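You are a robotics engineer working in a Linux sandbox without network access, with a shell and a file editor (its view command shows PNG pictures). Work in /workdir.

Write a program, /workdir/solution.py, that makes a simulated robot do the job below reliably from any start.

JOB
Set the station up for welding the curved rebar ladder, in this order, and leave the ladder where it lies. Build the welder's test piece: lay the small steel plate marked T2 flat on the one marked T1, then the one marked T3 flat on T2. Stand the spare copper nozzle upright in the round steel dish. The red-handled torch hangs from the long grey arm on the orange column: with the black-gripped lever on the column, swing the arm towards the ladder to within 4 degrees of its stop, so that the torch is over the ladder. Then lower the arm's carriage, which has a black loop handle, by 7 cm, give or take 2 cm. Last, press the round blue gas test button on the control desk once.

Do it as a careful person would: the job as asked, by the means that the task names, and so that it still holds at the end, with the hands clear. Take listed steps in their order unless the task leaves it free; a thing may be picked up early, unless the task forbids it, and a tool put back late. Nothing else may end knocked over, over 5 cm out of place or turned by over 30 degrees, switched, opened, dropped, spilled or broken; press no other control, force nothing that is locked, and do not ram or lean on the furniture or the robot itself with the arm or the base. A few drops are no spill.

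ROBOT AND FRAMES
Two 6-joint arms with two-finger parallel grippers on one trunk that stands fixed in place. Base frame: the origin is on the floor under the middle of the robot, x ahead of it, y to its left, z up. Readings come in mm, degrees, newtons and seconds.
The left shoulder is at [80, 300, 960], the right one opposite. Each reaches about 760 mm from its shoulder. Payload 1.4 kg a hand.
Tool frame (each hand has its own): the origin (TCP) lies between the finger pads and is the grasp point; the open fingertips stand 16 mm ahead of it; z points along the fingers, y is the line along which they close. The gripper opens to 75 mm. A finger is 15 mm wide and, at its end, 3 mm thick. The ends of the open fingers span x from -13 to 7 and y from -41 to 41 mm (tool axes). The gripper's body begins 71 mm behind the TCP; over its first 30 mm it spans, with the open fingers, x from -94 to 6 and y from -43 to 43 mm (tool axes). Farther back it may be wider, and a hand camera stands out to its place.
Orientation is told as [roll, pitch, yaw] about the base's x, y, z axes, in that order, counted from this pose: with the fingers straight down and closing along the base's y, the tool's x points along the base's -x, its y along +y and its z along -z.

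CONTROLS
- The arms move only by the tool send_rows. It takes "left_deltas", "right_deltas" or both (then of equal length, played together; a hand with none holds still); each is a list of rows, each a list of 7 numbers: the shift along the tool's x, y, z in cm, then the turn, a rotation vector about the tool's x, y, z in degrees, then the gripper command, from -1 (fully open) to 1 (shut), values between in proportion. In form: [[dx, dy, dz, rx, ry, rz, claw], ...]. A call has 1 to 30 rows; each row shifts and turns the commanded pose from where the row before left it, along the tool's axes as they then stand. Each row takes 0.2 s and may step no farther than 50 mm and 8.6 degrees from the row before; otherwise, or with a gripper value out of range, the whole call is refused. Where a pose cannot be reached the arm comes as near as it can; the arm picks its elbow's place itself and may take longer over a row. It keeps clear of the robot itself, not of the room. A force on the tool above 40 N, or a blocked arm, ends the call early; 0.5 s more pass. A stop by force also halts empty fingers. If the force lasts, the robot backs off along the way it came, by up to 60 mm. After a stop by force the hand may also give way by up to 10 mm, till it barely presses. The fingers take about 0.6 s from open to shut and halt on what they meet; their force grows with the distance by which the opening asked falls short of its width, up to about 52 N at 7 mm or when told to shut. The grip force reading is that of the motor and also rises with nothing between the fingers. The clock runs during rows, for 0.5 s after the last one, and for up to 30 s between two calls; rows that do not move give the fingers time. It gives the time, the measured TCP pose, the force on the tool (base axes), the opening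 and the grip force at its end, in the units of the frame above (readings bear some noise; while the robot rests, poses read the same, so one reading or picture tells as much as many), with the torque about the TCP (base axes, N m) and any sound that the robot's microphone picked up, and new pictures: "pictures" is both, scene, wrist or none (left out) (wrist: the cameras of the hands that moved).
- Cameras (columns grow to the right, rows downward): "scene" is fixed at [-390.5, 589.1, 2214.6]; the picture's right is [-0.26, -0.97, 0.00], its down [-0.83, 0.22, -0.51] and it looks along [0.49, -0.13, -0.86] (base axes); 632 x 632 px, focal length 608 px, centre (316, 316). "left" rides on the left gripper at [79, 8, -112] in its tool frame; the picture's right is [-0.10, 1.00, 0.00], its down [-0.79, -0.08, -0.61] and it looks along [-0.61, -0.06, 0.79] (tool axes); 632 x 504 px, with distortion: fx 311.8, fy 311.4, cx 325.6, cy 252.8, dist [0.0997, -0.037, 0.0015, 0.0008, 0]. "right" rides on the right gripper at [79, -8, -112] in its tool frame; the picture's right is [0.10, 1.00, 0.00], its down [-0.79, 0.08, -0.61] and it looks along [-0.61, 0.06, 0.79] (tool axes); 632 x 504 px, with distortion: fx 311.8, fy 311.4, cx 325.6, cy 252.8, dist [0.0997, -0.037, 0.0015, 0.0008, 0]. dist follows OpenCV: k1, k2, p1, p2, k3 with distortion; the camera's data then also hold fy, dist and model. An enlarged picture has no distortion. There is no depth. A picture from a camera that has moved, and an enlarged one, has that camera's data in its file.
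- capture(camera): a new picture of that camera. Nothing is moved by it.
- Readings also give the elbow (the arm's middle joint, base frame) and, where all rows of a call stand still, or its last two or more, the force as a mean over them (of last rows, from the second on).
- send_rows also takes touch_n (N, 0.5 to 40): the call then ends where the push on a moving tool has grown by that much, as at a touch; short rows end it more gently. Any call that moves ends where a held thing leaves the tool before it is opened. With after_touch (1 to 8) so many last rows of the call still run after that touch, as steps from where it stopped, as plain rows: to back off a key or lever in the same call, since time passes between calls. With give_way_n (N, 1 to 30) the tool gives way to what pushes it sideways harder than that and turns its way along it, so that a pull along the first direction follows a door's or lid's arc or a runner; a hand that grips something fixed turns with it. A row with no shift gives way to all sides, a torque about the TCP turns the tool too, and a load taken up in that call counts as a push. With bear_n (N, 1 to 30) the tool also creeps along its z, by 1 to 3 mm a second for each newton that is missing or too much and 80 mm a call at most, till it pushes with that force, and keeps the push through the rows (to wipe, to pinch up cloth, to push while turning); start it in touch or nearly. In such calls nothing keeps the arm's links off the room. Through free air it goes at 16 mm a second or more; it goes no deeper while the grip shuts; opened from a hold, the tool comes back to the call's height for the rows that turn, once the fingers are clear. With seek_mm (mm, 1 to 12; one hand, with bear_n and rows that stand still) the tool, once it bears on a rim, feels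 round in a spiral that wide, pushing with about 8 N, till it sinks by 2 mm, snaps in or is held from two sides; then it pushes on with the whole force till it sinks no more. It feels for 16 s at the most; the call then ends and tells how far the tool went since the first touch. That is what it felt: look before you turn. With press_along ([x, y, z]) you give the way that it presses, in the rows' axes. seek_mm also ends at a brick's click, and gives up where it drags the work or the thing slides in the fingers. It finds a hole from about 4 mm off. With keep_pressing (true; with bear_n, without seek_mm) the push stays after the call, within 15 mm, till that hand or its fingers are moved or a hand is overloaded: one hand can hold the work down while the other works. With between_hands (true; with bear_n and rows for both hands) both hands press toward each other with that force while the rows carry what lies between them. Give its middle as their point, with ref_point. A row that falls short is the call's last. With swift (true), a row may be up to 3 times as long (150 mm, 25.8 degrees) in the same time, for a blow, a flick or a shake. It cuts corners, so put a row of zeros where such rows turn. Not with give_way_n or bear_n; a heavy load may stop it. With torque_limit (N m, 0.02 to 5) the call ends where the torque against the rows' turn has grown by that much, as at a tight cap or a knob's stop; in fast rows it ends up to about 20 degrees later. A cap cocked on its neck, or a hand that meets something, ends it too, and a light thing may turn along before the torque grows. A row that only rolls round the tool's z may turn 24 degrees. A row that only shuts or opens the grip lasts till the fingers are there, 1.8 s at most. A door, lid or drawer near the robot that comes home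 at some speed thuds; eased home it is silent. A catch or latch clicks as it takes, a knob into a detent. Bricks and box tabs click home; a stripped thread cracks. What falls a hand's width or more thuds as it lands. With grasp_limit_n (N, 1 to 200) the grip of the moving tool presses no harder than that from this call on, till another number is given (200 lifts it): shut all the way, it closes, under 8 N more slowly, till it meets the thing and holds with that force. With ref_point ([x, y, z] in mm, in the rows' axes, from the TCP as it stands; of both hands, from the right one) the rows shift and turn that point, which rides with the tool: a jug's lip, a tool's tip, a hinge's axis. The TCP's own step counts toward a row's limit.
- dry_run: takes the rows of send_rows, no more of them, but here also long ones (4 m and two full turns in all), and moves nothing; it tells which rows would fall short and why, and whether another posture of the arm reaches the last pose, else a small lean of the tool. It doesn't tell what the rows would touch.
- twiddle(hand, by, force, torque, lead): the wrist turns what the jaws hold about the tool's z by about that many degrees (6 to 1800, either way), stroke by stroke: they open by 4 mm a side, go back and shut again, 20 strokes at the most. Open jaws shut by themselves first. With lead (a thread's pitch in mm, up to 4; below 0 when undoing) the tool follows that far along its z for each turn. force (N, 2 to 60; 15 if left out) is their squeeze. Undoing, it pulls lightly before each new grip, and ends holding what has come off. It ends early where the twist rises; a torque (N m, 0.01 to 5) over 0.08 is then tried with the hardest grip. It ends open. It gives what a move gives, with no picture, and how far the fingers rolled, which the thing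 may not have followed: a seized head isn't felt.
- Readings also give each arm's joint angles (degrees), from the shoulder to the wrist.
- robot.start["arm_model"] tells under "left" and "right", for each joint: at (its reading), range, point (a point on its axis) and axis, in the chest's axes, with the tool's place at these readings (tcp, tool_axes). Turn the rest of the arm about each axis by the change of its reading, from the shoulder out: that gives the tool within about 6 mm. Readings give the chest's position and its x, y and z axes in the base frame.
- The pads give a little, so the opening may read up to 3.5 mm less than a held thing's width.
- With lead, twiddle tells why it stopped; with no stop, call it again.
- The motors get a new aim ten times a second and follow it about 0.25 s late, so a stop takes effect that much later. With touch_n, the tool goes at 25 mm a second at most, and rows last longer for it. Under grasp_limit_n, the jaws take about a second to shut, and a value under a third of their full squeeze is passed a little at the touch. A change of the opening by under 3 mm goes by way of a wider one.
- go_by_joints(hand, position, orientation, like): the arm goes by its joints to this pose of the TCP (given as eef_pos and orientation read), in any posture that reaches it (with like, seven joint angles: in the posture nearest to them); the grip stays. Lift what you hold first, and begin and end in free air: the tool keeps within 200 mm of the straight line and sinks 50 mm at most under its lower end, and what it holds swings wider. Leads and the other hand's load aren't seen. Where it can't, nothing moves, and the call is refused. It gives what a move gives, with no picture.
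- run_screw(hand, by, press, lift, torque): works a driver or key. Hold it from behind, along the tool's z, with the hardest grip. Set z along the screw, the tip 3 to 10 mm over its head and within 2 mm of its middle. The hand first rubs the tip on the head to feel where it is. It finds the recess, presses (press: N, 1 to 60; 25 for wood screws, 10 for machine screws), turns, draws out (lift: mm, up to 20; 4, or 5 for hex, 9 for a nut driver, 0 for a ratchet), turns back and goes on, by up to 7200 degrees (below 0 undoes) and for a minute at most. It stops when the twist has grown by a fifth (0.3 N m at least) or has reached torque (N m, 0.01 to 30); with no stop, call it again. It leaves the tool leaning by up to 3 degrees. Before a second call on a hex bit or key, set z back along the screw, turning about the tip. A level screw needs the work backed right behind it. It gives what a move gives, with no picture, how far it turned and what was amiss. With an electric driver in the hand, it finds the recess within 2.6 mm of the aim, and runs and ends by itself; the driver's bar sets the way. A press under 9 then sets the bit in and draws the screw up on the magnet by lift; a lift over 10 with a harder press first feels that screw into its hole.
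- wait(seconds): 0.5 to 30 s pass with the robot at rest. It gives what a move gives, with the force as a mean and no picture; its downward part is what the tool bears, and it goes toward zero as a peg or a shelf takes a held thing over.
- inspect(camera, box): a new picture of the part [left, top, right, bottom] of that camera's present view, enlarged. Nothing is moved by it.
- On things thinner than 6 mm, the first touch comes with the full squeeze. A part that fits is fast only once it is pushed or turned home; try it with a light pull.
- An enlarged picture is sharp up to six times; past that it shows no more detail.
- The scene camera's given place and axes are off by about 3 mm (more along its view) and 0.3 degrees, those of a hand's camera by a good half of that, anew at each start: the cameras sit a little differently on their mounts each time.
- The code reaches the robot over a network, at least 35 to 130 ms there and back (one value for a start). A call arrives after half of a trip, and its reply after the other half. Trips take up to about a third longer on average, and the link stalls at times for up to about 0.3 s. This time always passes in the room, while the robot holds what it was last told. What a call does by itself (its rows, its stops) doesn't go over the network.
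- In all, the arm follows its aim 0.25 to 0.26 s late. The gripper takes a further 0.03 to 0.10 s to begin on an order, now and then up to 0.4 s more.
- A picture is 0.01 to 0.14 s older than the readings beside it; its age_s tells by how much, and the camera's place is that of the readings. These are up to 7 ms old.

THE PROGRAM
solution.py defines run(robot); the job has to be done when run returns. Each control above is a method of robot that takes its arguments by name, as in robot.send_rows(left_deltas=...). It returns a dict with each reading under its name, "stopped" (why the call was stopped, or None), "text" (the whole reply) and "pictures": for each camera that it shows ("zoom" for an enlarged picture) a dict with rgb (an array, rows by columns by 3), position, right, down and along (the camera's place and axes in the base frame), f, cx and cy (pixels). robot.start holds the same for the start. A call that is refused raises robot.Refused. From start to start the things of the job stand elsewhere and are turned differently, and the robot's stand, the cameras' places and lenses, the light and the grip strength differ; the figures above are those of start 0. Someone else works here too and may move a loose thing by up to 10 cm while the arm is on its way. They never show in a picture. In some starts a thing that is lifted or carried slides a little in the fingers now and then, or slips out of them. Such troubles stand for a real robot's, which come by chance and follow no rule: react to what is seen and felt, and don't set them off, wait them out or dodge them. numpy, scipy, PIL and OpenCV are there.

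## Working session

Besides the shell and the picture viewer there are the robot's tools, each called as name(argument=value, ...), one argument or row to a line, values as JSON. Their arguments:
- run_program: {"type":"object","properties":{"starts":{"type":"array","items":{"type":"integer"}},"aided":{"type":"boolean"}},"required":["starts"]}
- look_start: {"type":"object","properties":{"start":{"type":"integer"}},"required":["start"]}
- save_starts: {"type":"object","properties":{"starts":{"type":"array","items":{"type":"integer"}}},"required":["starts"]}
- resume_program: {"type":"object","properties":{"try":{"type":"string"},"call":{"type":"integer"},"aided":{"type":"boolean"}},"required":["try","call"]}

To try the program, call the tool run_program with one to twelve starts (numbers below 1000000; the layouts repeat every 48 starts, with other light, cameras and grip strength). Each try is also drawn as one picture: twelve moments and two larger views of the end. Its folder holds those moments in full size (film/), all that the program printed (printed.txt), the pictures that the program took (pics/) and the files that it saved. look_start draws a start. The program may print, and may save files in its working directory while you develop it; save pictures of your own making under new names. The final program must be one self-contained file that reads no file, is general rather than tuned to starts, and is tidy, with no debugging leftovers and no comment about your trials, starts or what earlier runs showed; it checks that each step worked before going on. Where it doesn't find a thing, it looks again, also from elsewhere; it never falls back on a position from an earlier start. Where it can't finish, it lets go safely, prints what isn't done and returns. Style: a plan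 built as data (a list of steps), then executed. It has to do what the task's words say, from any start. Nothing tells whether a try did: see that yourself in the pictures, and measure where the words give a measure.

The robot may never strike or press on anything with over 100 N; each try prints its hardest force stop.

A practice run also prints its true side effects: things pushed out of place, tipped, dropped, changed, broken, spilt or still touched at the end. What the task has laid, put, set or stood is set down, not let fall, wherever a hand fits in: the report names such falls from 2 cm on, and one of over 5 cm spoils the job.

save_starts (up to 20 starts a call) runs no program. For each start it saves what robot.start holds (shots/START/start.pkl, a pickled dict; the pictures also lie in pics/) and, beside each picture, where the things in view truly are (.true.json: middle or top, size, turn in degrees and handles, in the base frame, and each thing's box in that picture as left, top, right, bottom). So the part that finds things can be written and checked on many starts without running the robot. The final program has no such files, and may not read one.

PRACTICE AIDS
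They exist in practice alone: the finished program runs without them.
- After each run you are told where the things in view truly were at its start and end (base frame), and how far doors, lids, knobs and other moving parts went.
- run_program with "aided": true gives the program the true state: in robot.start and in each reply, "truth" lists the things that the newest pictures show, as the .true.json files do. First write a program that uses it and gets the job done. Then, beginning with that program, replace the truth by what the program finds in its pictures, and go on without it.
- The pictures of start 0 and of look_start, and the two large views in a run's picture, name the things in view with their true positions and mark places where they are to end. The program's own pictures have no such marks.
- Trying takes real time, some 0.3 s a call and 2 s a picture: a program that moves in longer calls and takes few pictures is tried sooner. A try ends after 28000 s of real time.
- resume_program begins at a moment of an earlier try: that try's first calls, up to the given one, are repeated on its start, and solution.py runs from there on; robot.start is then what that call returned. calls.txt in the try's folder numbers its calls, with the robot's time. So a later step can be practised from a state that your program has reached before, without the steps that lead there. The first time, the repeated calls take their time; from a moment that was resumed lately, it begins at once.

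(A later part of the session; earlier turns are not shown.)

View /workdir/v/m.png

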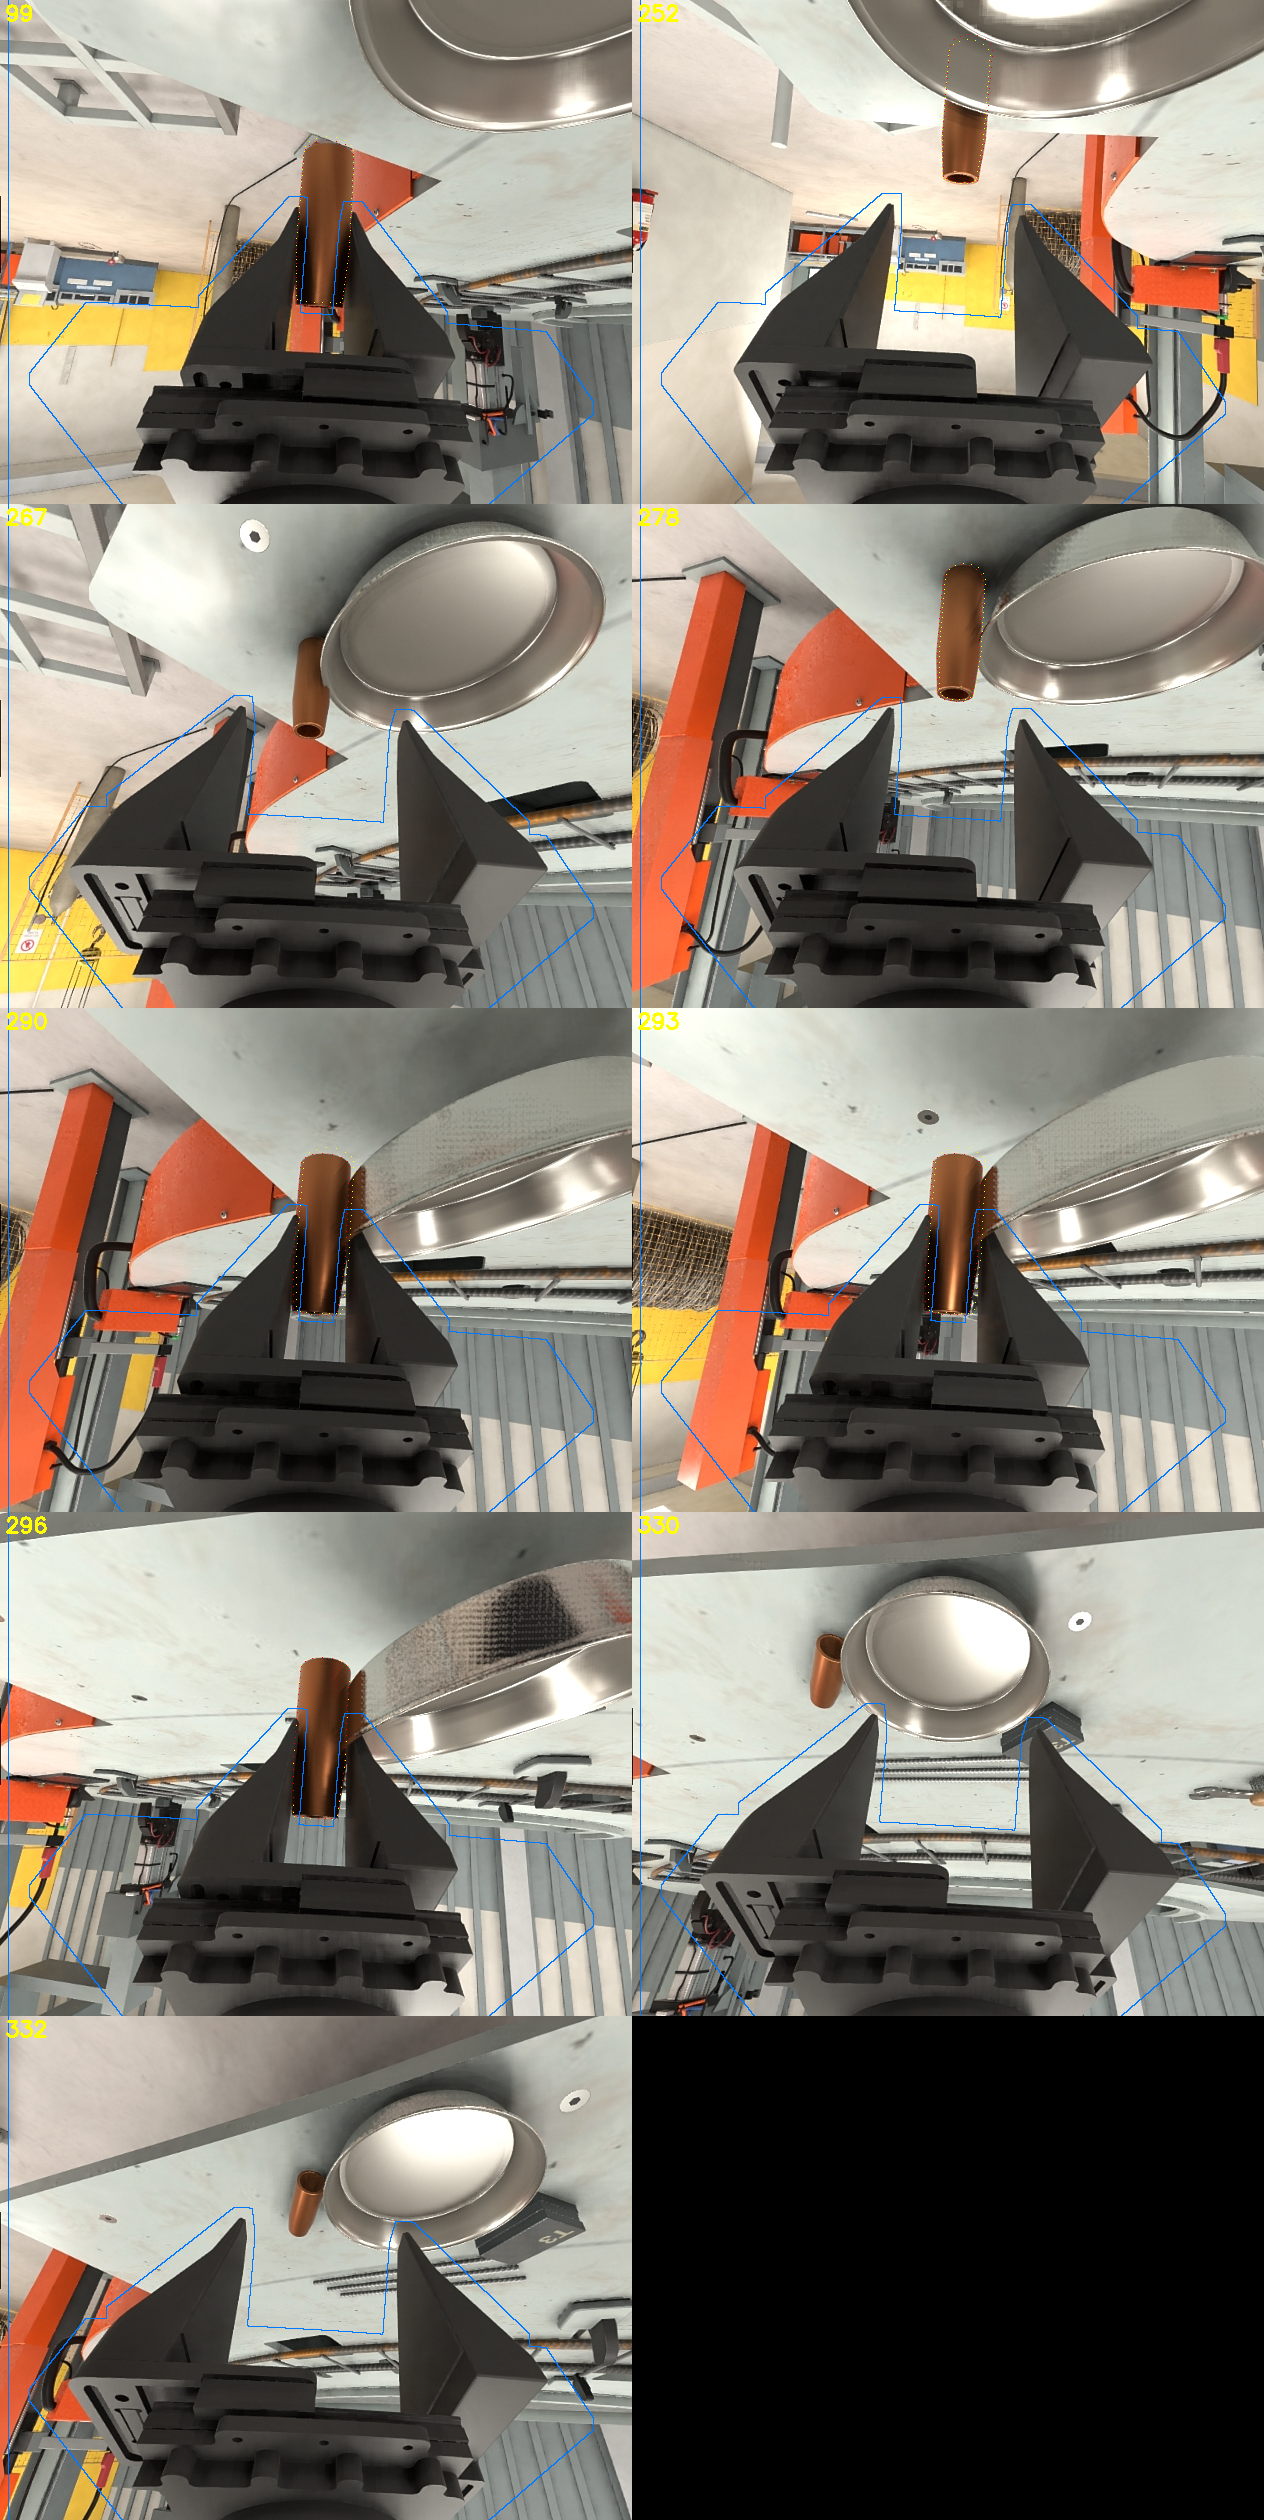

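```bash
cd /workdir && sed -n 835,935p runs/030_start19/log.txt | cut -c1-200
```

```text
  settle(right 1.50 ) -> None [-0.9,-0.4,-0.9,0.1,-0.2,0.0] calls=2 
#282 t=518.4 right rows=2 pos=[31.8, -848.3, 952.6] F=[-0.6, -0.4, 2.0] w=60.1 g=0.1 stop=None  right joints allow a turn about the tool's z of: [140.0, -100.0]
  glide(right <27.4 -852.5 943.8 y110 t140.0> pace=8) -> None off[-0.3,0.4,2.9] 
#283 t=519.2 right rows=1 pos=[31.9, -848.9, 948.7] F=[0.2, -0.3, 1.3] w=60.1 g=0.1 stop=None  right joints allow a turn about the tool's z of: [140.0, -100.0]
  settle(right 1.50 ) -> None [0.6,-0.2,0.8,0.0,-0.1,0.0] calls=1 
#284 t=525.0 right rows=2 pos=[38.4, -848.5, 955.1] F=[-0.2, 1.0, 3.3] w=26.1 g=52.9 stop=None  right joints allow a turn about the tool's z of: [140.0, -100.0]
#285 t=527.2 right rows=8 pos=[29.7, -833.5, 986.0] F=[3.6, 14.1, -9.9] w=24.6 g=53.5 stop=None  right joints allow a turn about the tool's z of: [140.0, -100.0]
  glide(right <27.4 -852.5 953.8 y110 t140.0> <24.8 -845.3 997.9 y110 t140.0> pace=8) -> None off[0.1,7.6,-17.9] 
#286 t=528.0 right rows=1 pos=[28.8, -837.8, 993.2] F=[0.4, -2.4, -3.9] w=24.6 g=53.4 stop=None  right joints allow a turn about the tool's z of: [140.0, -100.0]
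#287 t=529.0 right rows=1 pos=[27.8, -841.2, 997.8] F=[3.0, 10.3, -9.6] w=24.6 g=53.2 stop=None  right joints allow a turn about the tool's z of: [140.0, -100.0]
#288 t=529.8 right rows=1 pos=[27.6, -841.7, 999.9] F=[-0.1, -3.2, -3.4] w=24.6 g=53.2 stop=None  right joints allow a turn about the tool's z of: [140.0, -100.0]
#289 t=530.6 right rows=1 pos=[29.2, -842.0, 1001.8] F=[0.4, 0.5, -4.7] w=24.6 g=52.7 stop=None  right joints allow a turn about the tool's z of: [140.0, -100.0]
  settle(right 4 ) -> None [0.8,-0.9,2.0,0.2,0.5,-0.1] calls=4 
#290 capture {'camera': 'right'}
  view(right ) -> view290  
    fit view290 <24.2 -846.2 995.9 y110 t140.5> -> Fit(<24.0 -849.9 996.6 y110 t140.3> sup=0.93 shown=0.44) moved [-3.1,-1.5,1.7,0.0,-0.2,0.0]
    fit view290 <24.2 -846.2 995.9 y110 t140.5> -> Fit(<24.0 -849.9 996.6 y110 t140.3> sup=0.93 shown=0.44) moved [-3.1,-1.5,1.7,0.0,-0.2,0.0]
  check_hold( view290 ) -> None Load(nozzle [25.2,0.0,34.7,-0.0,-139.9,-0.0]) 
 } pick -> None  
 deliver( dish ) {
  best_goal( arr(612, 4, 4) arr(612,) ) -> <108.7 -826.1 914.0 y-80 t0.0>  
  carry( <108.7 -826.1 914.0 y-80 t0.0> ) {
#291 t=534.2 right rows=11 pos=[111.3, -808.9, 1013.1] F=[0.2, -11.8, 0.9] w=24.6 g=53.4 stop=None  right joints allow a turn about the tool's z of: [120.0, -120.0]
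#292 t=535.0 right rows=1 pos=[112.0, -810.7, 1016.3] F=[-0.8, 4.0, -7.3] w=24.6 g=52.9 stop=None  right joints allow a turn about the tool's z of: [120.0, -120.0]
   settle(right 3 ) -> None [1.1,0.3,-0.4,-0.3,0.5,0.2] calls=1 
#293 capture {'camera': 'right'}
    view(right ) -> view293  
    locate( right view293 ) -> True  
   view( right ) -> view293  
     fit view293 <106.6 -814.4 1011.5 y100 t140.4> -> Fit(<105.8 -818.3 1012.0 y100 t140.2> sup=0.96 shown=0.42) moved [-3.2,-1.5,2.0,0.0,-0.2,-0.0]
     fit view293 <106.6 -814.4 1011.5 y100 t140.4> -> Fit(<105.8 -818.3 1012.0 y100 t140.2> sup=0.96 shown=0.42) moved [-3.2,-1.5,2.0,0.0,-0.2,-0.0]
   check_hold( view293 ) -> None Load(nozzle [21.9,-1.5,36.8,-0.0,-140.1,-0.0]) 
  } carry -> view293  
    fit view293 <108.7 -826.1 900.0 y0 t0.0> -> Fit(<114.7 -829.3 900.0 y0 t0.0> sup=0.25 shown=0.72) moved [6.1,-3.2,0.0,0.0,0.0,0.0]
  home_in( right view293 dish ) -> False  
  take_note( [dish] [view293 [108.7,-826.1,900.0] 130] ) -> []  
 deliver( dish ) RAISED Trouble('nozzle cannot be brought onto dish')
put_on( nozzle dish ) RAISED Trouble('nozzle cannot be brought onto dish')
recover( ) {
 put_aside( ) {
  best_goal( arr(1440, 4, 4) arr(1440,) ) -> <166.8 -595.5 900.0 y-60 t0.0>  
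  carry( <166.8 -595.5 900.0 y-60 t0.0> ) {
#294 t=541.2 right rows=19 pos=[165.1, -578.6, 1007.8] F=[-0.9, -0.8, -4.2] w=24.6 g=53.4 stop=None  right joints allow a turn about the tool's z of: [130.0, -110.0]
#295 t=542.0 right rows=1 pos=[164.7, -578.0, 1003.4] F=[0.3, -1.3, -0.8] w=24.6 g=52.9 stop=None  right joints allow a turn about the tool's z of: [130.0, -110.0]
   settle(right 3 ) -> None [-0.7,0.0,-1.8,0.0,-0.2,-0.3] calls=1 
#296 capture {'camera': 'right'}
    view(right ) -> view296  
    locate( right view296 ) -> True  
   view( right ) -> view296  
     fit view296 <161.1 -581.2 1003.0 y120 t139.7> -> Fit(<161.4 -581.9 1002.8 y120 t139.9> sup=0.85 shown=0.44) moved [-0.4,-0.1,0.6,0.0,0.2,-0.0]
     fit view296 <161.1 -581.2 1003.0 y120 t139.7> -> Fit(<161.4 -581.9 1002.8 y120 t139.9> sup=0.85 shown=0.44) moved [-0.4,-0.1,0.6,0.0,0.2,-0.0]
   check_hold( view296 ) -> None Load(nozzle [21.9,-1.5,36.8,-0.0,-140.1,-0.0]) 
  } carry -> view296  
  set_down( <166.8 -595.5 900.0 y-60 t0.0> ) {
#297 t=544.6 right rows=7 pos=[172.0, -588.6, 969.0] F=[-4.0, 1.1, 5.2] w=24.7 g=53.4 stop=None  right joints allow a turn about the tool's z of: [130.0, -110.0]
   glide(right <164.7 -588.9 952.3 y120 t140.1> pace=8) -> None off[3.8,-2.7,16.3] 
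#298 t=545.4 right rows=1 pos=[170.6, -590.6, 965.2] F=[-5.0, 1.3, 8.0] w=25.1 g=52.9 stop=None  right joints allow a turn about the tool's z of: [130.0, -110.0]
#299 t=546.2 right rows=1 pos=[170.4, -592.8, 961.7] F=[-5.2, -0.3, 8.8] w=25.5 g=52.7 stop=None  right joints allow a turn about the tool's z of: [130.0, -110.0]
#300 t=547.0 right rows=1 pos=[169.5, -593.9, 958.6] F=[-4.3, 0.1, 7.0] w=26.0 g=52.9 stop=None  right joints allow a turn about the tool's z of: [130.0, -110.0]
#301 t=547.8 right rows=1 pos=[169.7, -594.6, 957.7] F=[-4.8, -2.3, 8.9] w=26.0 g=53.1 stop=None  right joints allow a turn about the tool's z of: [130.0, -110.0]
#302 t=548.6 right rows=1 pos=[170.2, -593.9, 957.6] F=[-3.5, 0.0, 6.7] w=26.0 g=53.3 stop=None  right joints allow a turn about the tool's z of: [130.0, -110.0]
#303 t=549.4 right rows=1 pos=[170.2, -593.2, 957.4] F=[-4.8, -3.7, 7.7] w=26.0 g=53.0 stop=None  right joints allow a turn about the tool's z of: [130.0, -110.0]
#304 t=550.2 right rows=1 pos=[169.8, -592.0, 957.2] F=[-2.8, -0.5, 8.1] w=26.0 g=53.3 stop=None  right joints allow a turn about the tool's z of: [130.0, -110.0]
#305 t=551.2 right rows=2 pos=[169.4, -594.0, 957.1] F=[-4.1, 1.1, 6.3] w=26.0 g=53.6 stop=None  right joints allow a turn about the tool's z of: [130.0, -110.0]
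   settle(right 1.50 ) -> None [-8.6,-2.9,1.5,0.7,-2.3,0.6] calls=8 
#306 t=552.7 right rows=4 pos=[171.7, -600.8, 949.8] F=[-1.7, -1.4, 9.4] w=27.7 g=52.6 stop=None  right joints allow a turn about the tool's z of: [130.0, -110.0]
   glide(right <164.7 -588.9 938.3 y120 t140.1> pace=4) -> None off[3.5,-14.7,11.1] 
#307 t=553.9 right rows=3 pos=[172.5, -603.6, 948.8] F=[-4.1, 0.3, 5.6] w=27.6 g=52.9 stop=None  right joints allow a turn about the tool's z of: [130.0, -110.0]
#308 t=555.9 right rows=2 pos=[172.2, -601.8, 952.1] F=[-0.1, 0.6, 1.1] w=60.2 g=0.0 stop=None  right joints allow a turn about the tool's z of: [130.0, -110.0]
#309 t=558.5 right rows=10 pos=[156.0, -561.3, 998.0] F=[2.1, 0.1, -2.8] w=60.2 g=0.1 stop=None  right joints allow a turn about the tool's z of: [130.0, -110.0]
   glide(right <150.3 -563.9 1006.8 y120 t140.1> pace=8) -> None off[2.2,-0.7,-9.3] 
  } set_down -> True  
 } put_aside -> None  
#310 t=559.5 right rows=2 pos=[158.6, -562.6, 990.3] F=[-1.3, 0.7, 1.8] w=60.2 g=0.1 stop=None  right joints allow a turn about the tool's z of: [130.0, -110.0]
#311 t=560.7 right rows=2 pos=[158.3, -562.8, 989.4] F=[-0.8, 0.2, 1.8] w=74.9 g=0.0 stop=None  right joints allow a turn about the tool's z of: [130.0, -110.0]
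#312 t=563.1 right rows=9 pos=[144.8, -536.1, 1074.7] F=[1.3, 1.3, -4.4] w=74.9 g=0.3 stop=None  right joints allow a turn about the tool's z of: [140.0, -110.0]
 glide(right <154.9 -566.0 993.9 y120 t141.5> <137.7 -536.4 1081.9 y120 t141.5> ) -> None off[3.2,-3.3,-7.7] 
#313 t=564.0 right rows=2 pos=[144.8, -536.1, 1074.7] F=[1.3, 0.8, -2.4] w=74.9 g=0.0 stop=None  right joints allow a turn about the tool's z of: [140.0, -110.0]
} recover -> None  
put_on( nozzle dish ) {
 find( dish ) {
  park( left ) -> None  
#314 t=569.5 right rows=24 pos=[111.2, -761.1, 1028.1] F=[-1.0, 4.4, -1.5] w=74.9 g=0.1 stop=None  right joints allow a turn about the tool's z of: [110.0, -120.0]
#315 capture {'camera': 'right'}
   view(right ) -> view315  
   locate( right view315 ) -> True  
  view( right ) -> view315  
  take_note( [dish] [view315 [108.7,-826.1,900.0] 150] ) -> []  
#316 t=575.0 right rows=20 pos=[39.9, -750.8, 1036.1] F=[-0.4, -7.0, 2.3] w=74.9 g=0.0 stop=None  right joints allow a turn about the tool's z of: [170.0, -70.0]
#317 capture {'camera': 'right'}
   view(right ) -> view317  
   locate( right view317 ) -> True  
  view( right ) -> view317  
  take_note( [dish] [view317 [108.7,-826.1,900.0] 150] ) -> []  
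  survey( [dish] ) {
   park( left ) -> None  
#318 t=581.5 right rows=26 pos=[202.4, -419.7, 1088.5] F=[0.2, -2.8, 2.6] w=74.9 g=0.1 stop=None  right joints allow a turn about the tool's z of: [130.0, -140.0]
   park( right ) -> None  
#319 inspect {'camera': 'scene', 'box': [311, 445, 498, 632]}
   enlarged( [35.9,-860.3,900.0] 230 ) -> view319  
#320 inspect {'camera': 'scene', 'box': [307, 358, 480, 530]}
```

```bash
cd /workdir && n=$(grep -n "^swing_boom\|^lower_carriage" runs/030_start19/log.txt | head -2 | tail -1 | cut -d: -f1); sed -n "$n,\$p" runs/030_start19/log.txt | sed 's/ *left joints allow.*//' | cut -c1-170 | head -110
```

```text
lower_carriage( 70 ) {
 grip_bar( left handle handle_frame [[0 1258.21] [0 1230.71] [0 1203.21] [0 1175.71] [0 1148.21]] 9.00 ) {
#431 t=811.3 left rows=30 pos=[622.5, 126.0, 1244.8] F=[-7.9, 3.6, -3.4] w=74.9 g=0.1 stop=None
#432 t=813.3 left rows=7 pos=[640.8, 121.2, 1250.3] F=[-2.9, 1.8, -0.6] w=74.9 g=0.0 stop=None
  settle(left 4 ) -> None [-1.2,2.0,-0.6,-0.4,-0.1,0.3] calls=0 
#433 t=814.9 left rows=5 pos=[695.4, 132.1, 1252.6] F=[-9.1, 3.2, -6.7] w=74.9 g=0.1 stop=None
  glide(left <691.3 135.4 1258.2 y-77 t90.0> ) -> None off[-1.3,1.0,-0.3] 
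  settle(left 3 ) -> None [-1.3,0.3,-1.0,-0.4,-0.2,0.1] calls=0 
#434 t=816.3 left rows=2 pos=[696.1, 131.6, 1251.2] F=[-4.6, 1.8, -0.6] w=16.0 g=52.8 stop=None
#435 t=817.0 left rows=1 pos=[695.9, 131.8, 1251.4] F=[-4.3, 1.5, -1.8] w=15.9 g=52.7 stop=None
 } grip_bar -> <-24.0 3.9 -0.0 y-15 t90.0>  
#436 t=818.2 left rows=3 pos=[695.5, 131.0, 1251.1] F=[10.9, -3.7, 5.3] w=15.9 g=53.5 stop=None
 glide(left <691.3 135.4 1243.2 y-77 t90.0> pace=6) -> None off[-1.3,-0.1,13.6] 
#437 t=819.4 left rows=3 pos=[694.9, 129.3, 1250.8] F=[24.1, -5.9, 12.5] w=16.0 g=53.0 stop=None
 glide(left <691.3 135.4 1228.2 y-77 t90.0> pace=6) -> None off[-2.1,-1.9,28.5] 
#438 t=820.6 left rows=3 pos=[694.6, 129.1, 1249.7] F=[25.6, -6.0, 13.2] w=16.2 g=53.2 stop=None
 glide(left <691.3 135.4 1213.2 y-77 t90.0> pace=6) -> None off[-2.6,-2.1,42.5] 
#439 t=821.8 left rows=3 pos=[694.4, 129.0, 1242.0] F=[29.3, -7.5, 12.7] w=16.3 g=52.8 stop=None
 glide(left <691.3 135.4 1198.2 y-77 t90.0> pace=6) -> None off[-2.7,-2.1,49.8] 
#440 t=823.0 left rows=3 pos=[694.8, 128.9, 1228.5] F=[22.5, -3.8, 12.1] w=16.2 g=52.6 stop=None
 glide(left <691.3 135.4 1183.2 y-77 t90.0> pace=6) -> None off[-2.1,-2.2,51.4] 
#441 t=824.1 left rows=3 pos=[695.7, 128.9, 1222.0] F=[-6.7, 3.4, 0.0] w=15.9 g=53.0 stop=stopped in row 3 (left hand): the force on the tool passed its limit at 40 N (th
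#442 go_by_joints {'hand': 'left', 'position': [695.7, 128.9, 1222.0], 'orientation': [-98.3, -7.1, 101.3], 'like': [18.7, 33.7, 0.0, 67.4, -20.5, 118.7, 78.3]}
 glide(left <691.3 135.4 1168.2 y-77 t90.0> pace=6) RAISED Trouble('the left arm was stopped: stopped in row 3 (left hand): the force on the tool passed its limit at 40 N
lower_carriage( 70 ) RAISED Trouble('the left arm was stopped: stopped in row 3 (left hand): the force on the tool passed its limit at 40 N (the readings are from after t
recover( ) {
#443 t=825.7 left rows=1 pos=[696.1, 130.0, 1222.3] F=[1.1, -0.7, 0.5] w=15.8 g=53.0 stop=None
#444 t=827.1 left rows=2 pos=[695.5, 128.6, 1222.5] F=[2.5, -1.3, 0.4] w=59.5 g=0.0 stop=None
#445 t=828.9 left rows=6 pos=[642.7, 121.0, 1208.8] F=[8.7, -3.3, 2.6] w=59.5 g=0.0 stop=None
 glide(left <689.8 132.9 1228.6 y-81 t80.0> <636.3 124.4 1219.0 y-81 t80.0> ) -> None off[2.0,-0.4,-4.0] 
#446 t=830.0 left rows=2 pos=[642.0, 121.3, 1208.2] F=[-0.9, 1.0, 0.2] w=74.5 g=0.0 stop=None
} recover -> None  
lower_carriage( 70 ) {
 see_boom( left ) {
  park( right ) -> None  
#447 t=836.8 left rows=30 pos=[618.0, 117.7, 1149.3] F=[-2.0, 1.5, -0.6] w=74.5 g=0.1 stop=None
#448 t=843.6 left rows=30 pos=[569.2, 136.3, 1157.7] F=[-8.0, 3.8, -6.5] w=74.5 g=0.1 stop=None
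#449 t=846.6 left rows=12 pos=[546.1, 128.8, 1165.3] F=[-3.3, 2.8, -4.7] w=74.5 g=0.1 stop=None
#450 capture {'camera': 'left'}
   view(left ) -> view450  
   locate( left view450 ) -> True  
  view( left ) -> view450  
  read_swing(<867.6 202.6 0.0 y-45 t0.0> view450 ) -> -1.19  
  park( right ) -> None  
#451 t=853.8 left rows=30 pos=[539.9, 164.3, 1203.1] F=[-0.2, 0.5, -2.3] w=74.5 g=0.0 stop=None
#452 t=856.2 left rows=9 pos=[530.2, 166.4, 1223.5] F=[3.3, -1.5, 3.6] w=74.5 g=0.0 stop=None
#453 capture {'camera': 'left'}
   view(left ) -> view453  
   locate( left view453 ) -> False  
   locate( left view453 ) -> False  
  view( left ) -> view453  
  read_handle(<867.6 202.6 0.0 y-45 t0.0> view453 -1.19 ) -> None  
#454 t=863.3 left rows=30 pos=[484.5, 28.4, 1197.6] F=[-0.2, 1.8, 1.2] w=74.5 g=0.0 stop=None
#455 t=864.1 left rows=1 pos=[476.4, 23.2, 1194.3] F=[-3.7, 6.2, -1.9] w=74.5 g=0.1 stop=None
#456 capture {'camera': 'left'}
   view(left ) -> view456  
   locate( left view456 ) -> False  
   locate( left view456 ) -> False  
  view( left ) -> view456  
  read_handle(<867.6 202.6 0.0 y-45 t0.0> view456 -1.19 ) -> 1224.96  
 } see_boom -> [-1.19 1224.96]  
 grip_bar( left handle handle_frame [[0 1224.96] [0 1205.77] [0 1186.58] [0 1167.40] [0 1148.21]] 9.00 ) {
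#457 t=871.1 left rows=30 pos=[609.8, 57.9, 1211.4] F=[-2.4, 1.6, -1.4] w=74.5 g=0.0 stop=None
#458 t=874.5 left rows=14 pos=[651.5, 96.5, 1221.4] F=[-5.4, 1.7, -2.7] w=74.5 g=0.1 stop=None
  settle(left 4 ) -> None [0.6,-2.4,-1.7,0.5,0.1,0.1] calls=0 
#459 t=876.1 left rows=5 pos=[705.2, 107.0, 1221.5] F=[-11.2, 4.0, -4.7] w=74.5 g=0.1 stop=None
  glide(left <703.1 113.4 1225.0 y-77 t90.0> ) -> None off[-2.7,-1.4,2.2] 
#460 t=876.9 left rows=1 pos=[706.9, 109.1, 1220.5] F=[-12.0, 4.7, -5.7] w=74.5 g=0.0 stop=None
  settle(left 3 ) -> None [-1.0,-1.2,-0.8,0.0,-0.1,-0.4] calls=1 
#461 t=878.3 left rows=2 pos=[706.9, 108.8, 1222.4] F=[-6.3, 2.3, -0.6] w=15.7 g=52.9 stop=None
#462 t=879.0 left rows=1 pos=[706.7, 109.2, 1223.0] F=[4.1, -3.3, 3.0] w=15.7 g=52.5 stop=None
 } grip_bar -> <1.0 3.9 -0.0 y-15 t90.0>  
#463 t=880.4 left rows=4 pos=[706.2, 107.4, 1222.5] F=[10.8, -4.7, 6.1] w=15.8 g=53.1 stop=None
 glide(left <703.1 113.4 1210.0 y-77 t90.0> pace=6) -> None off[-1.9,-0.8,18.4] 
#464 t=881.6 left rows=3 pos=[705.9, 106.5, 1221.6] F=[15.0, -5.2, 8.5] w=16.0 g=52.9 stop=None
 glide(left <703.1 113.4 1195.0 y-77 t90.0> pace=6) -> None off[-2.4,-1.9,32.7] 
#465 t=882.8 left rows=3 pos=[706.1, 106.2, 1221.1] F=[22.4, -5.5, 10.1] w=16.4 g=53.0 stop=None
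 glide(left <703.1 113.4 1180.0 y-77 t90.0> pace=6) -> None off[-2.5,-2.2,47.3] 
#466 t=884.0 left rows=3 pos=[705.7, 105.9, 1216.3] F=[25.5, -6.0, 11.8] w=16.3 g=53.1 stop=None
 glide(left <703.1 113.4 1165.0 y-77 t90.0> pace=6) -> None off[-2.9,-2.5,57.4] 
#467 t=885.2 left rows=3 pos=[705.5, 106.1, 1202.4] F=[27.3, -7.6, 12.1] w=16.3 g=52.4 stop=None
 glide(left <703.1 113.4 1150.0 y-77 t90.0> pace=6) -> None off[-2.9,-2.3,58.6] 
#468 t=886.1 left rows=2 pos=[705.4, 105.9, 1195.2] F=[27.0, -6.7, 13.1] w=16.3 g=53.2 stop=None
 glide(left <703.1 113.4 1142.0 y-77 t90.0> pace=6) -> None off[-2.8,-2.4,59.3] 
#469 t=887.1 left rows=2 pos=[705.2, 105.8, 1189.7] F=[26.0, -6.2, 14.0] w=16.3 g=52.9 stop=None
 glide(left <703.1 113.4 1134.0 y-77 t90.0> pace=6) -> None off[-2.9,-2.4,61.8] 
#470 t=888.1 left rows=2 pos=[705.3, 106.2, 1184.6] F=[27.0, -5.8, 13.0] w=16.3 g=53.2 stop=None
 glide(left <703.1 113.4 1126.0 y-77 t90.0> pace=6) -> None off[-2.7,-1.9,64.6] 
#471 t=890.1 left rows=7 pos=[706.0, 106.2, 1186.8] F=[1.7, -0.8, 0.3] w=15.8 g=53.3 stop=None
#472 t=891.5 left rows=2 pos=[705.7, 106.5, 1187.3] F=[0.3, 1.2, -2.0] w=74.6 g=0.0 stop=None
#473 t=893.1 left rows=5 pos=[653.6, 99.9, 1171.1] F=[8.8, -2.9, 1.0] w=74.6 g=0.0 stop=None
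 glide(left <647.2 102.7 1183.8 y-80 t79.9> ) -> None off[2.6,1.1,-6.7] 
 see_boom( left ) {
  park( right ) -> None  
#474 t=899.9 left rows=30 pos=[629.7, 101.6, 1122.9] F=[-4.1, 2.8, -4.3] w=74.6 g=0.0 stop=None
#475 t=906.5 left rows=30 pos=[575.2, 132.9, 1151.1] F=[8.4, -6.1, 4.1] w=74.6 g=0.1 stop=None
#476 t=909.6 left rows=12 pos=[546.8, 129.6, 1164.8] F=[-1.7, 1.5, -2.7] w=74.6 g=0.0 stop=None
#477 capture {'camera': 'left'}
   view(left ) -> view477  
   locate( left view477 ) -> True  
  view( left ) -> view477  
  read_swing(<867.6 202.6 0.0 y-45 t0.0> view477 ) -> -1.21  
  park( right ) -> None  
#478 t=916.8 left rows=30 pos=[539.7, 164.2, 1203.2] F=[6.5, -2.1, 5.4] w=74.6 g=0.0 stop=None
#479 t=919.2 left rows=9 pos=[531.6, 167.7, 1222.5] F=[6.5, -3.2, 3.7] w=74.6 g=0.0 stop=None
#480 capture {'camera': 'left'}
   view(left ) -> view480  
   locate( left view480 ) -> False  
   locate( left view480 ) -> False  
  view( left ) -> view480  
```

```bash
cd /workdir && n=$(grep -n "^swing_boom" runs/030_start21/log.txt | head -1 | cut -d: -f1); sed -n "$n,\$p" runs/030_start21/log.txt | sed 's/ *left joints allow.*//' | cut -c1-170 | head -90
```

```text
swing_boom( ) {
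#130 t=215.0 left rows=2 pos=[310.9, 507.7, 1078.6] F=[-0.3, -1.0, -0.7] w=75.0 g=0.1 stop=None
#131 t=219.2 right rows=18 pos=[308.8, -508.1, 1071.9] F=[4.9, -2.8, 4.2] w=60.7 g=0.2 stop=None  right joints allow a turn about the tool's z of: [120.0, -120.0]
 park( right ) -> None  
#132 t=226.9 left rows=30 pos=[-47.0, 642.6, 1102.6] F=[-0.4, 5.7, 4.3] w=75.0 g=0.1 stop=None
#133 t=230.3 left rows=14 pos=[-186.1, 666.7, 1117.8] F=[2.6, -5.5, -5.8] w=75.0 g=0.0 stop=None
#134 capture {'camera': 'left'}
  view(left ) -> view134  
  locate( left view134 ) -> False  
  locate( left view134 ) -> True  
 view( left ) -> view134  
 park( right ) -> None  
#135 t=234.5 left rows=14 pos=[35.0, 633.6, 1116.1] F=[-0.2, 2.7, 2.5] w=75.0 g=0.0 stop=None
#136 capture {'camera': 'left'}
  view(left ) -> view136  
  locate( left view136 ) -> False  
  locate( left view136 ) -> True  
 view( left ) -> view136  
 see_boom( left ) {
  park( right ) -> None  
#137 t=238.9 left rows=15 pos=[227.9, 621.9, 1202.6] F=[-2.3, -1.9, -5.9] w=75.0 g=0.1 stop=None
#138 capture {'camera': 'left'}
   view(left ) -> view138  
   locate( left view138 ) -> True  
  view( left ) -> view138  
  read_swing(<271.0 954.4 0.0 y-0 t0.0> view138 ) -> 23.87  
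  park( right ) -> None  
#139 t=246.2 left rows=30 pos=[212.8, 604.8, 1235.5] F=[1.5, 0.6, 4.2] w=75.0 g=0.1 stop=None
#140 t=248.2 left rows=7 pos=[213.0, 594.8, 1248.2] F=[1.2, -0.7, -1.1] w=75.0 g=0.1 stop=None
#141 capture {'camera': 'left'}
   view(left ) -> view141  
   locate( left view141 ) -> False  
   locate( left view141 ) -> False  
  view( left ) -> view141  
  read_handle(<271.0 954.4 0.0 y-0 t0.0> view141 23.87 ) -> None  
#142 t=254.7 left rows=26 pos=[260.6, 524.9, 1207.5] F=[-0.7, 2.7, 2.1] w=75.0 g=0.1 stop=None
#143 capture {'camera': 'left'}
   view(left ) -> view143  
   locate( left view143 ) -> False  
   locate( left view143 ) -> False  
  view( left ) -> view143  
  read_handle(<271.0 954.4 0.0 y-0 t0.0> view143 23.87 ) -> 1254.30  
 } see_boom -> [23.87 1254.30]  
 grip_bar( left lever lever_frame [[23.87 1254.30] [15.90 1254.30] [7.94 1254.30] [-0.03 1254.30] [-8.00 1254.30]] 13.50 ) {
#144 t=261.9 left rows=30 pos=[292.0, 662.2, 1093.7] F=[-0.4, -3.6, -2.3] w=75.0 g=0.1 stop=None
#145 t=263.3 left rows=4 pos=[278.2, 668.1, 1086.0] F=[-0.5, -2.6, -0.9] w=75.0 g=0.1 stop=None
#146 t=264.1 left rows=1 pos=[275.2, 668.2, 1076.9] F=[0.5, 1.0, 2.6] w=75.0 g=0.0 stop=None
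#147 t=264.9 left rows=1 pos=[274.1, 665.8, 1071.8] F=[-0.3, -1.3, 1.1] w=75.0 g=0.0 stop=None
  settle(left 4 ) -> None [-0.4,-0.7,-1.1,0.3,-0.3,-0.1] calls=2 
#148 t=266.5 left rows=5 pos=[302.6, 698.0, 1038.6] F=[-0.7, -0.6, 1.2] w=75.0 g=0.0 stop=None
  glide(left <304.0 697.5 1033.6 y-61 t127.8> ) -> None off[-1.6,-0.4,1.5] 
  settle(left 3 ) -> None [-0.9,0.1,-2.1,0.1,0.0,-0.1] calls=0 
#149 t=267.9 left rows=2 pos=[304.8, 699.5, 1041.5] F=[-0.6, -2.6, 0.9] w=27.5 g=53.6 stop=None
#150 t=268.7 left rows=1 pos=[305.0, 699.4, 1042.0] F=[0.8, -1.8, -0.4] w=27.5 g=54.4 stop=None
 } grip_bar -> <23.0 2.4 -2.4 y22 t127.8>  
#151 t=269.9 left rows=3 pos=[300.9, 700.0, 1042.3] F=[8.5, 1.1, -0.5] w=27.5 g=54.9 stop=None
 glide(left <290.5 696.1 1033.6 y-64 t127.8> pace=6) -> None off[10.0,3.0,5.2] 
#152 t=271.1 left rows=3 pos=[291.8, 699.2, 1042.3] F=[6.9, -2.8, -0.8] w=27.5 g=53.7 stop=None
 glide(left <277.0 695.5 1033.6 y-67 t127.8> pace=6) -> None off[14.2,2.8,5.3] 
#153 t=272.4 left rows=3 pos=[280.5, 698.7, 1042.6] F=[7.7, 0.7, 0.4] w=27.5 g=54.0 stop=None
 glide(left <263.4 695.5 1033.6 y-70 t127.8> pace=6) -> None off[16.3,2.3,5.7] 
#154 t=273.8 left rows=3 pos=[268.1, 698.6, 1042.5] F=[8.1, -3.2, -0.1] w=27.6 g=53.7 stop=None
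 glide(left <249.9 696.3 1033.6 y-73 t127.8> pace=6) -> None off[17.3,1.6,5.6] 
#155 t=275.0 left rows=3 pos=[255.6, 698.7, 1042.7] F=[7.4, -3.1, -0.1] w=27.6 g=53.8 stop=None
 glide(left <236.4 697.7 1033.6 y-76 t127.8> pace=6) -> None off[18.1,0.3,5.8] 
#156 t=276.4 left rows=3 pos=[243.5, 699.9, 1042.7] F=[10.5, -4.0, 0.0] w=27.9 g=54.0 stop=None
 glide(left <223.0 699.9 1033.6 y-79 t127.8> pace=6) -> None off[19.3,-0.5,5.8] 
#157 t=277.6 left rows=3 pos=[232.2, 701.0, 1043.2] F=[11.0, 5.2, 0.3] w=27.9 g=54.1 stop=None
 glide(left <209.7 702.8 1033.6 y-82 t127.8> pace=6) -> None off[21.1,-2.2,6.3] 
#158 t=278.9 left rows=3 pos=[221.3, 702.8, 1043.2] F=[10.2, -0.1, 0.2] w=28.0 g=54.2 stop=None
 glide(left <196.7 706.3 1033.6 y-85 t127.8> pace=6) -> None off[23.2,-3.8,6.3] 
#159 t=279.9 left rows=2 pos=[216.3, 703.9, 1043.4] F=[13.2, -4.2, 0.2] w=28.0 g=53.7 stop=None
 glide(left <190.2 708.3 1033.6 y-87 t127.8> pace=6) -> None off[24.6,-4.7,6.5] 
#160 t=281.0 left rows=2 pos=[210.5, 704.8, 1043.3] F=[12.1, -1.4, -0.2] w=28.0 g=53.8 stop=None
 glide(left <183.8 710.5 1033.6 y-88 t127.8> pace=6) -> None off[25.2,-6.0,6.4] 
#161 t=282.0 left rows=2 pos=[204.6, 706.1, 1043.4] F=[12.5, -1.4, 0.1] w=28.1 g=54.1 stop=None
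 glide(left <177.4 712.9 1033.6 y-90 t127.8> pace=6) -> None off[25.6,-7.0,6.5] 
#162 t=283.0 left rows=2 pos=[198.7, 707.8, 1043.7] F=[13.3, -5.1, 0.8] w=28.1 g=54.1 stop=None
 glide(left <171.1 715.5 1033.6 y-91 t127.8> pace=6) -> None off[25.9,-7.7,6.7] 
#163 t=284.0 left rows=2 pos=[194.6, 708.8, 1044.0] F=[12.1, -3.5, -1.2] w=28.1 g=54.3 stop=None
 glide(left <164.9 718.1 1033.6 y-93 t127.8> pace=6) -> None off[28.0,-9.3,7.1] 
#164 t=285.0 left rows=2 pos=[189.0, 710.0, 1043.8] F=[13.3, -4.5, 0.2] w=28.3 g=53.6 stop=None
 glide(left <158.8 721.0 1033.6 y-94 t127.8> pace=6) -> None off[28.6,-10.9,6.9] 
#165 t=286.0 left rows=2 pos=[186.5, 710.8, 1044.3] F=[14.2, -5.9, 0.4] w=28.3 g=54.0 stop=None
 glide(left <152.7 724.0 1033.6 y-96 t127.8> pace=6) -> None off[32.1,-13.0,7.4] 
#166 t=287.0 left rows=2 pos=[185.5, 711.2, 1044.0] F=[16.6, -12.5, -0.6] w=28.3 g=54.0 stop=None
 glide(left <146.7 727.2 1033.6 y-97 t127.8> pace=6) -> None off[37.1,-15.7,7.2] 
#167 t=288.4 left rows=4 pos=[189.2, 711.0, 1044.5] F=[-0.1, 7.8, 3.4] w=28.1 g=54.5 stop=None
#168 t=289.8 left rows=2 pos=[188.7, 710.4, 1041.3] F=[-0.1, 3.9, 2.1] w=74.6 g=0.2 stop=None
 glide(left <141.0 708.3 1068.3 y-95 t123.2> ) RAISED Trouble('the left hand cannot reach along its way')
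```

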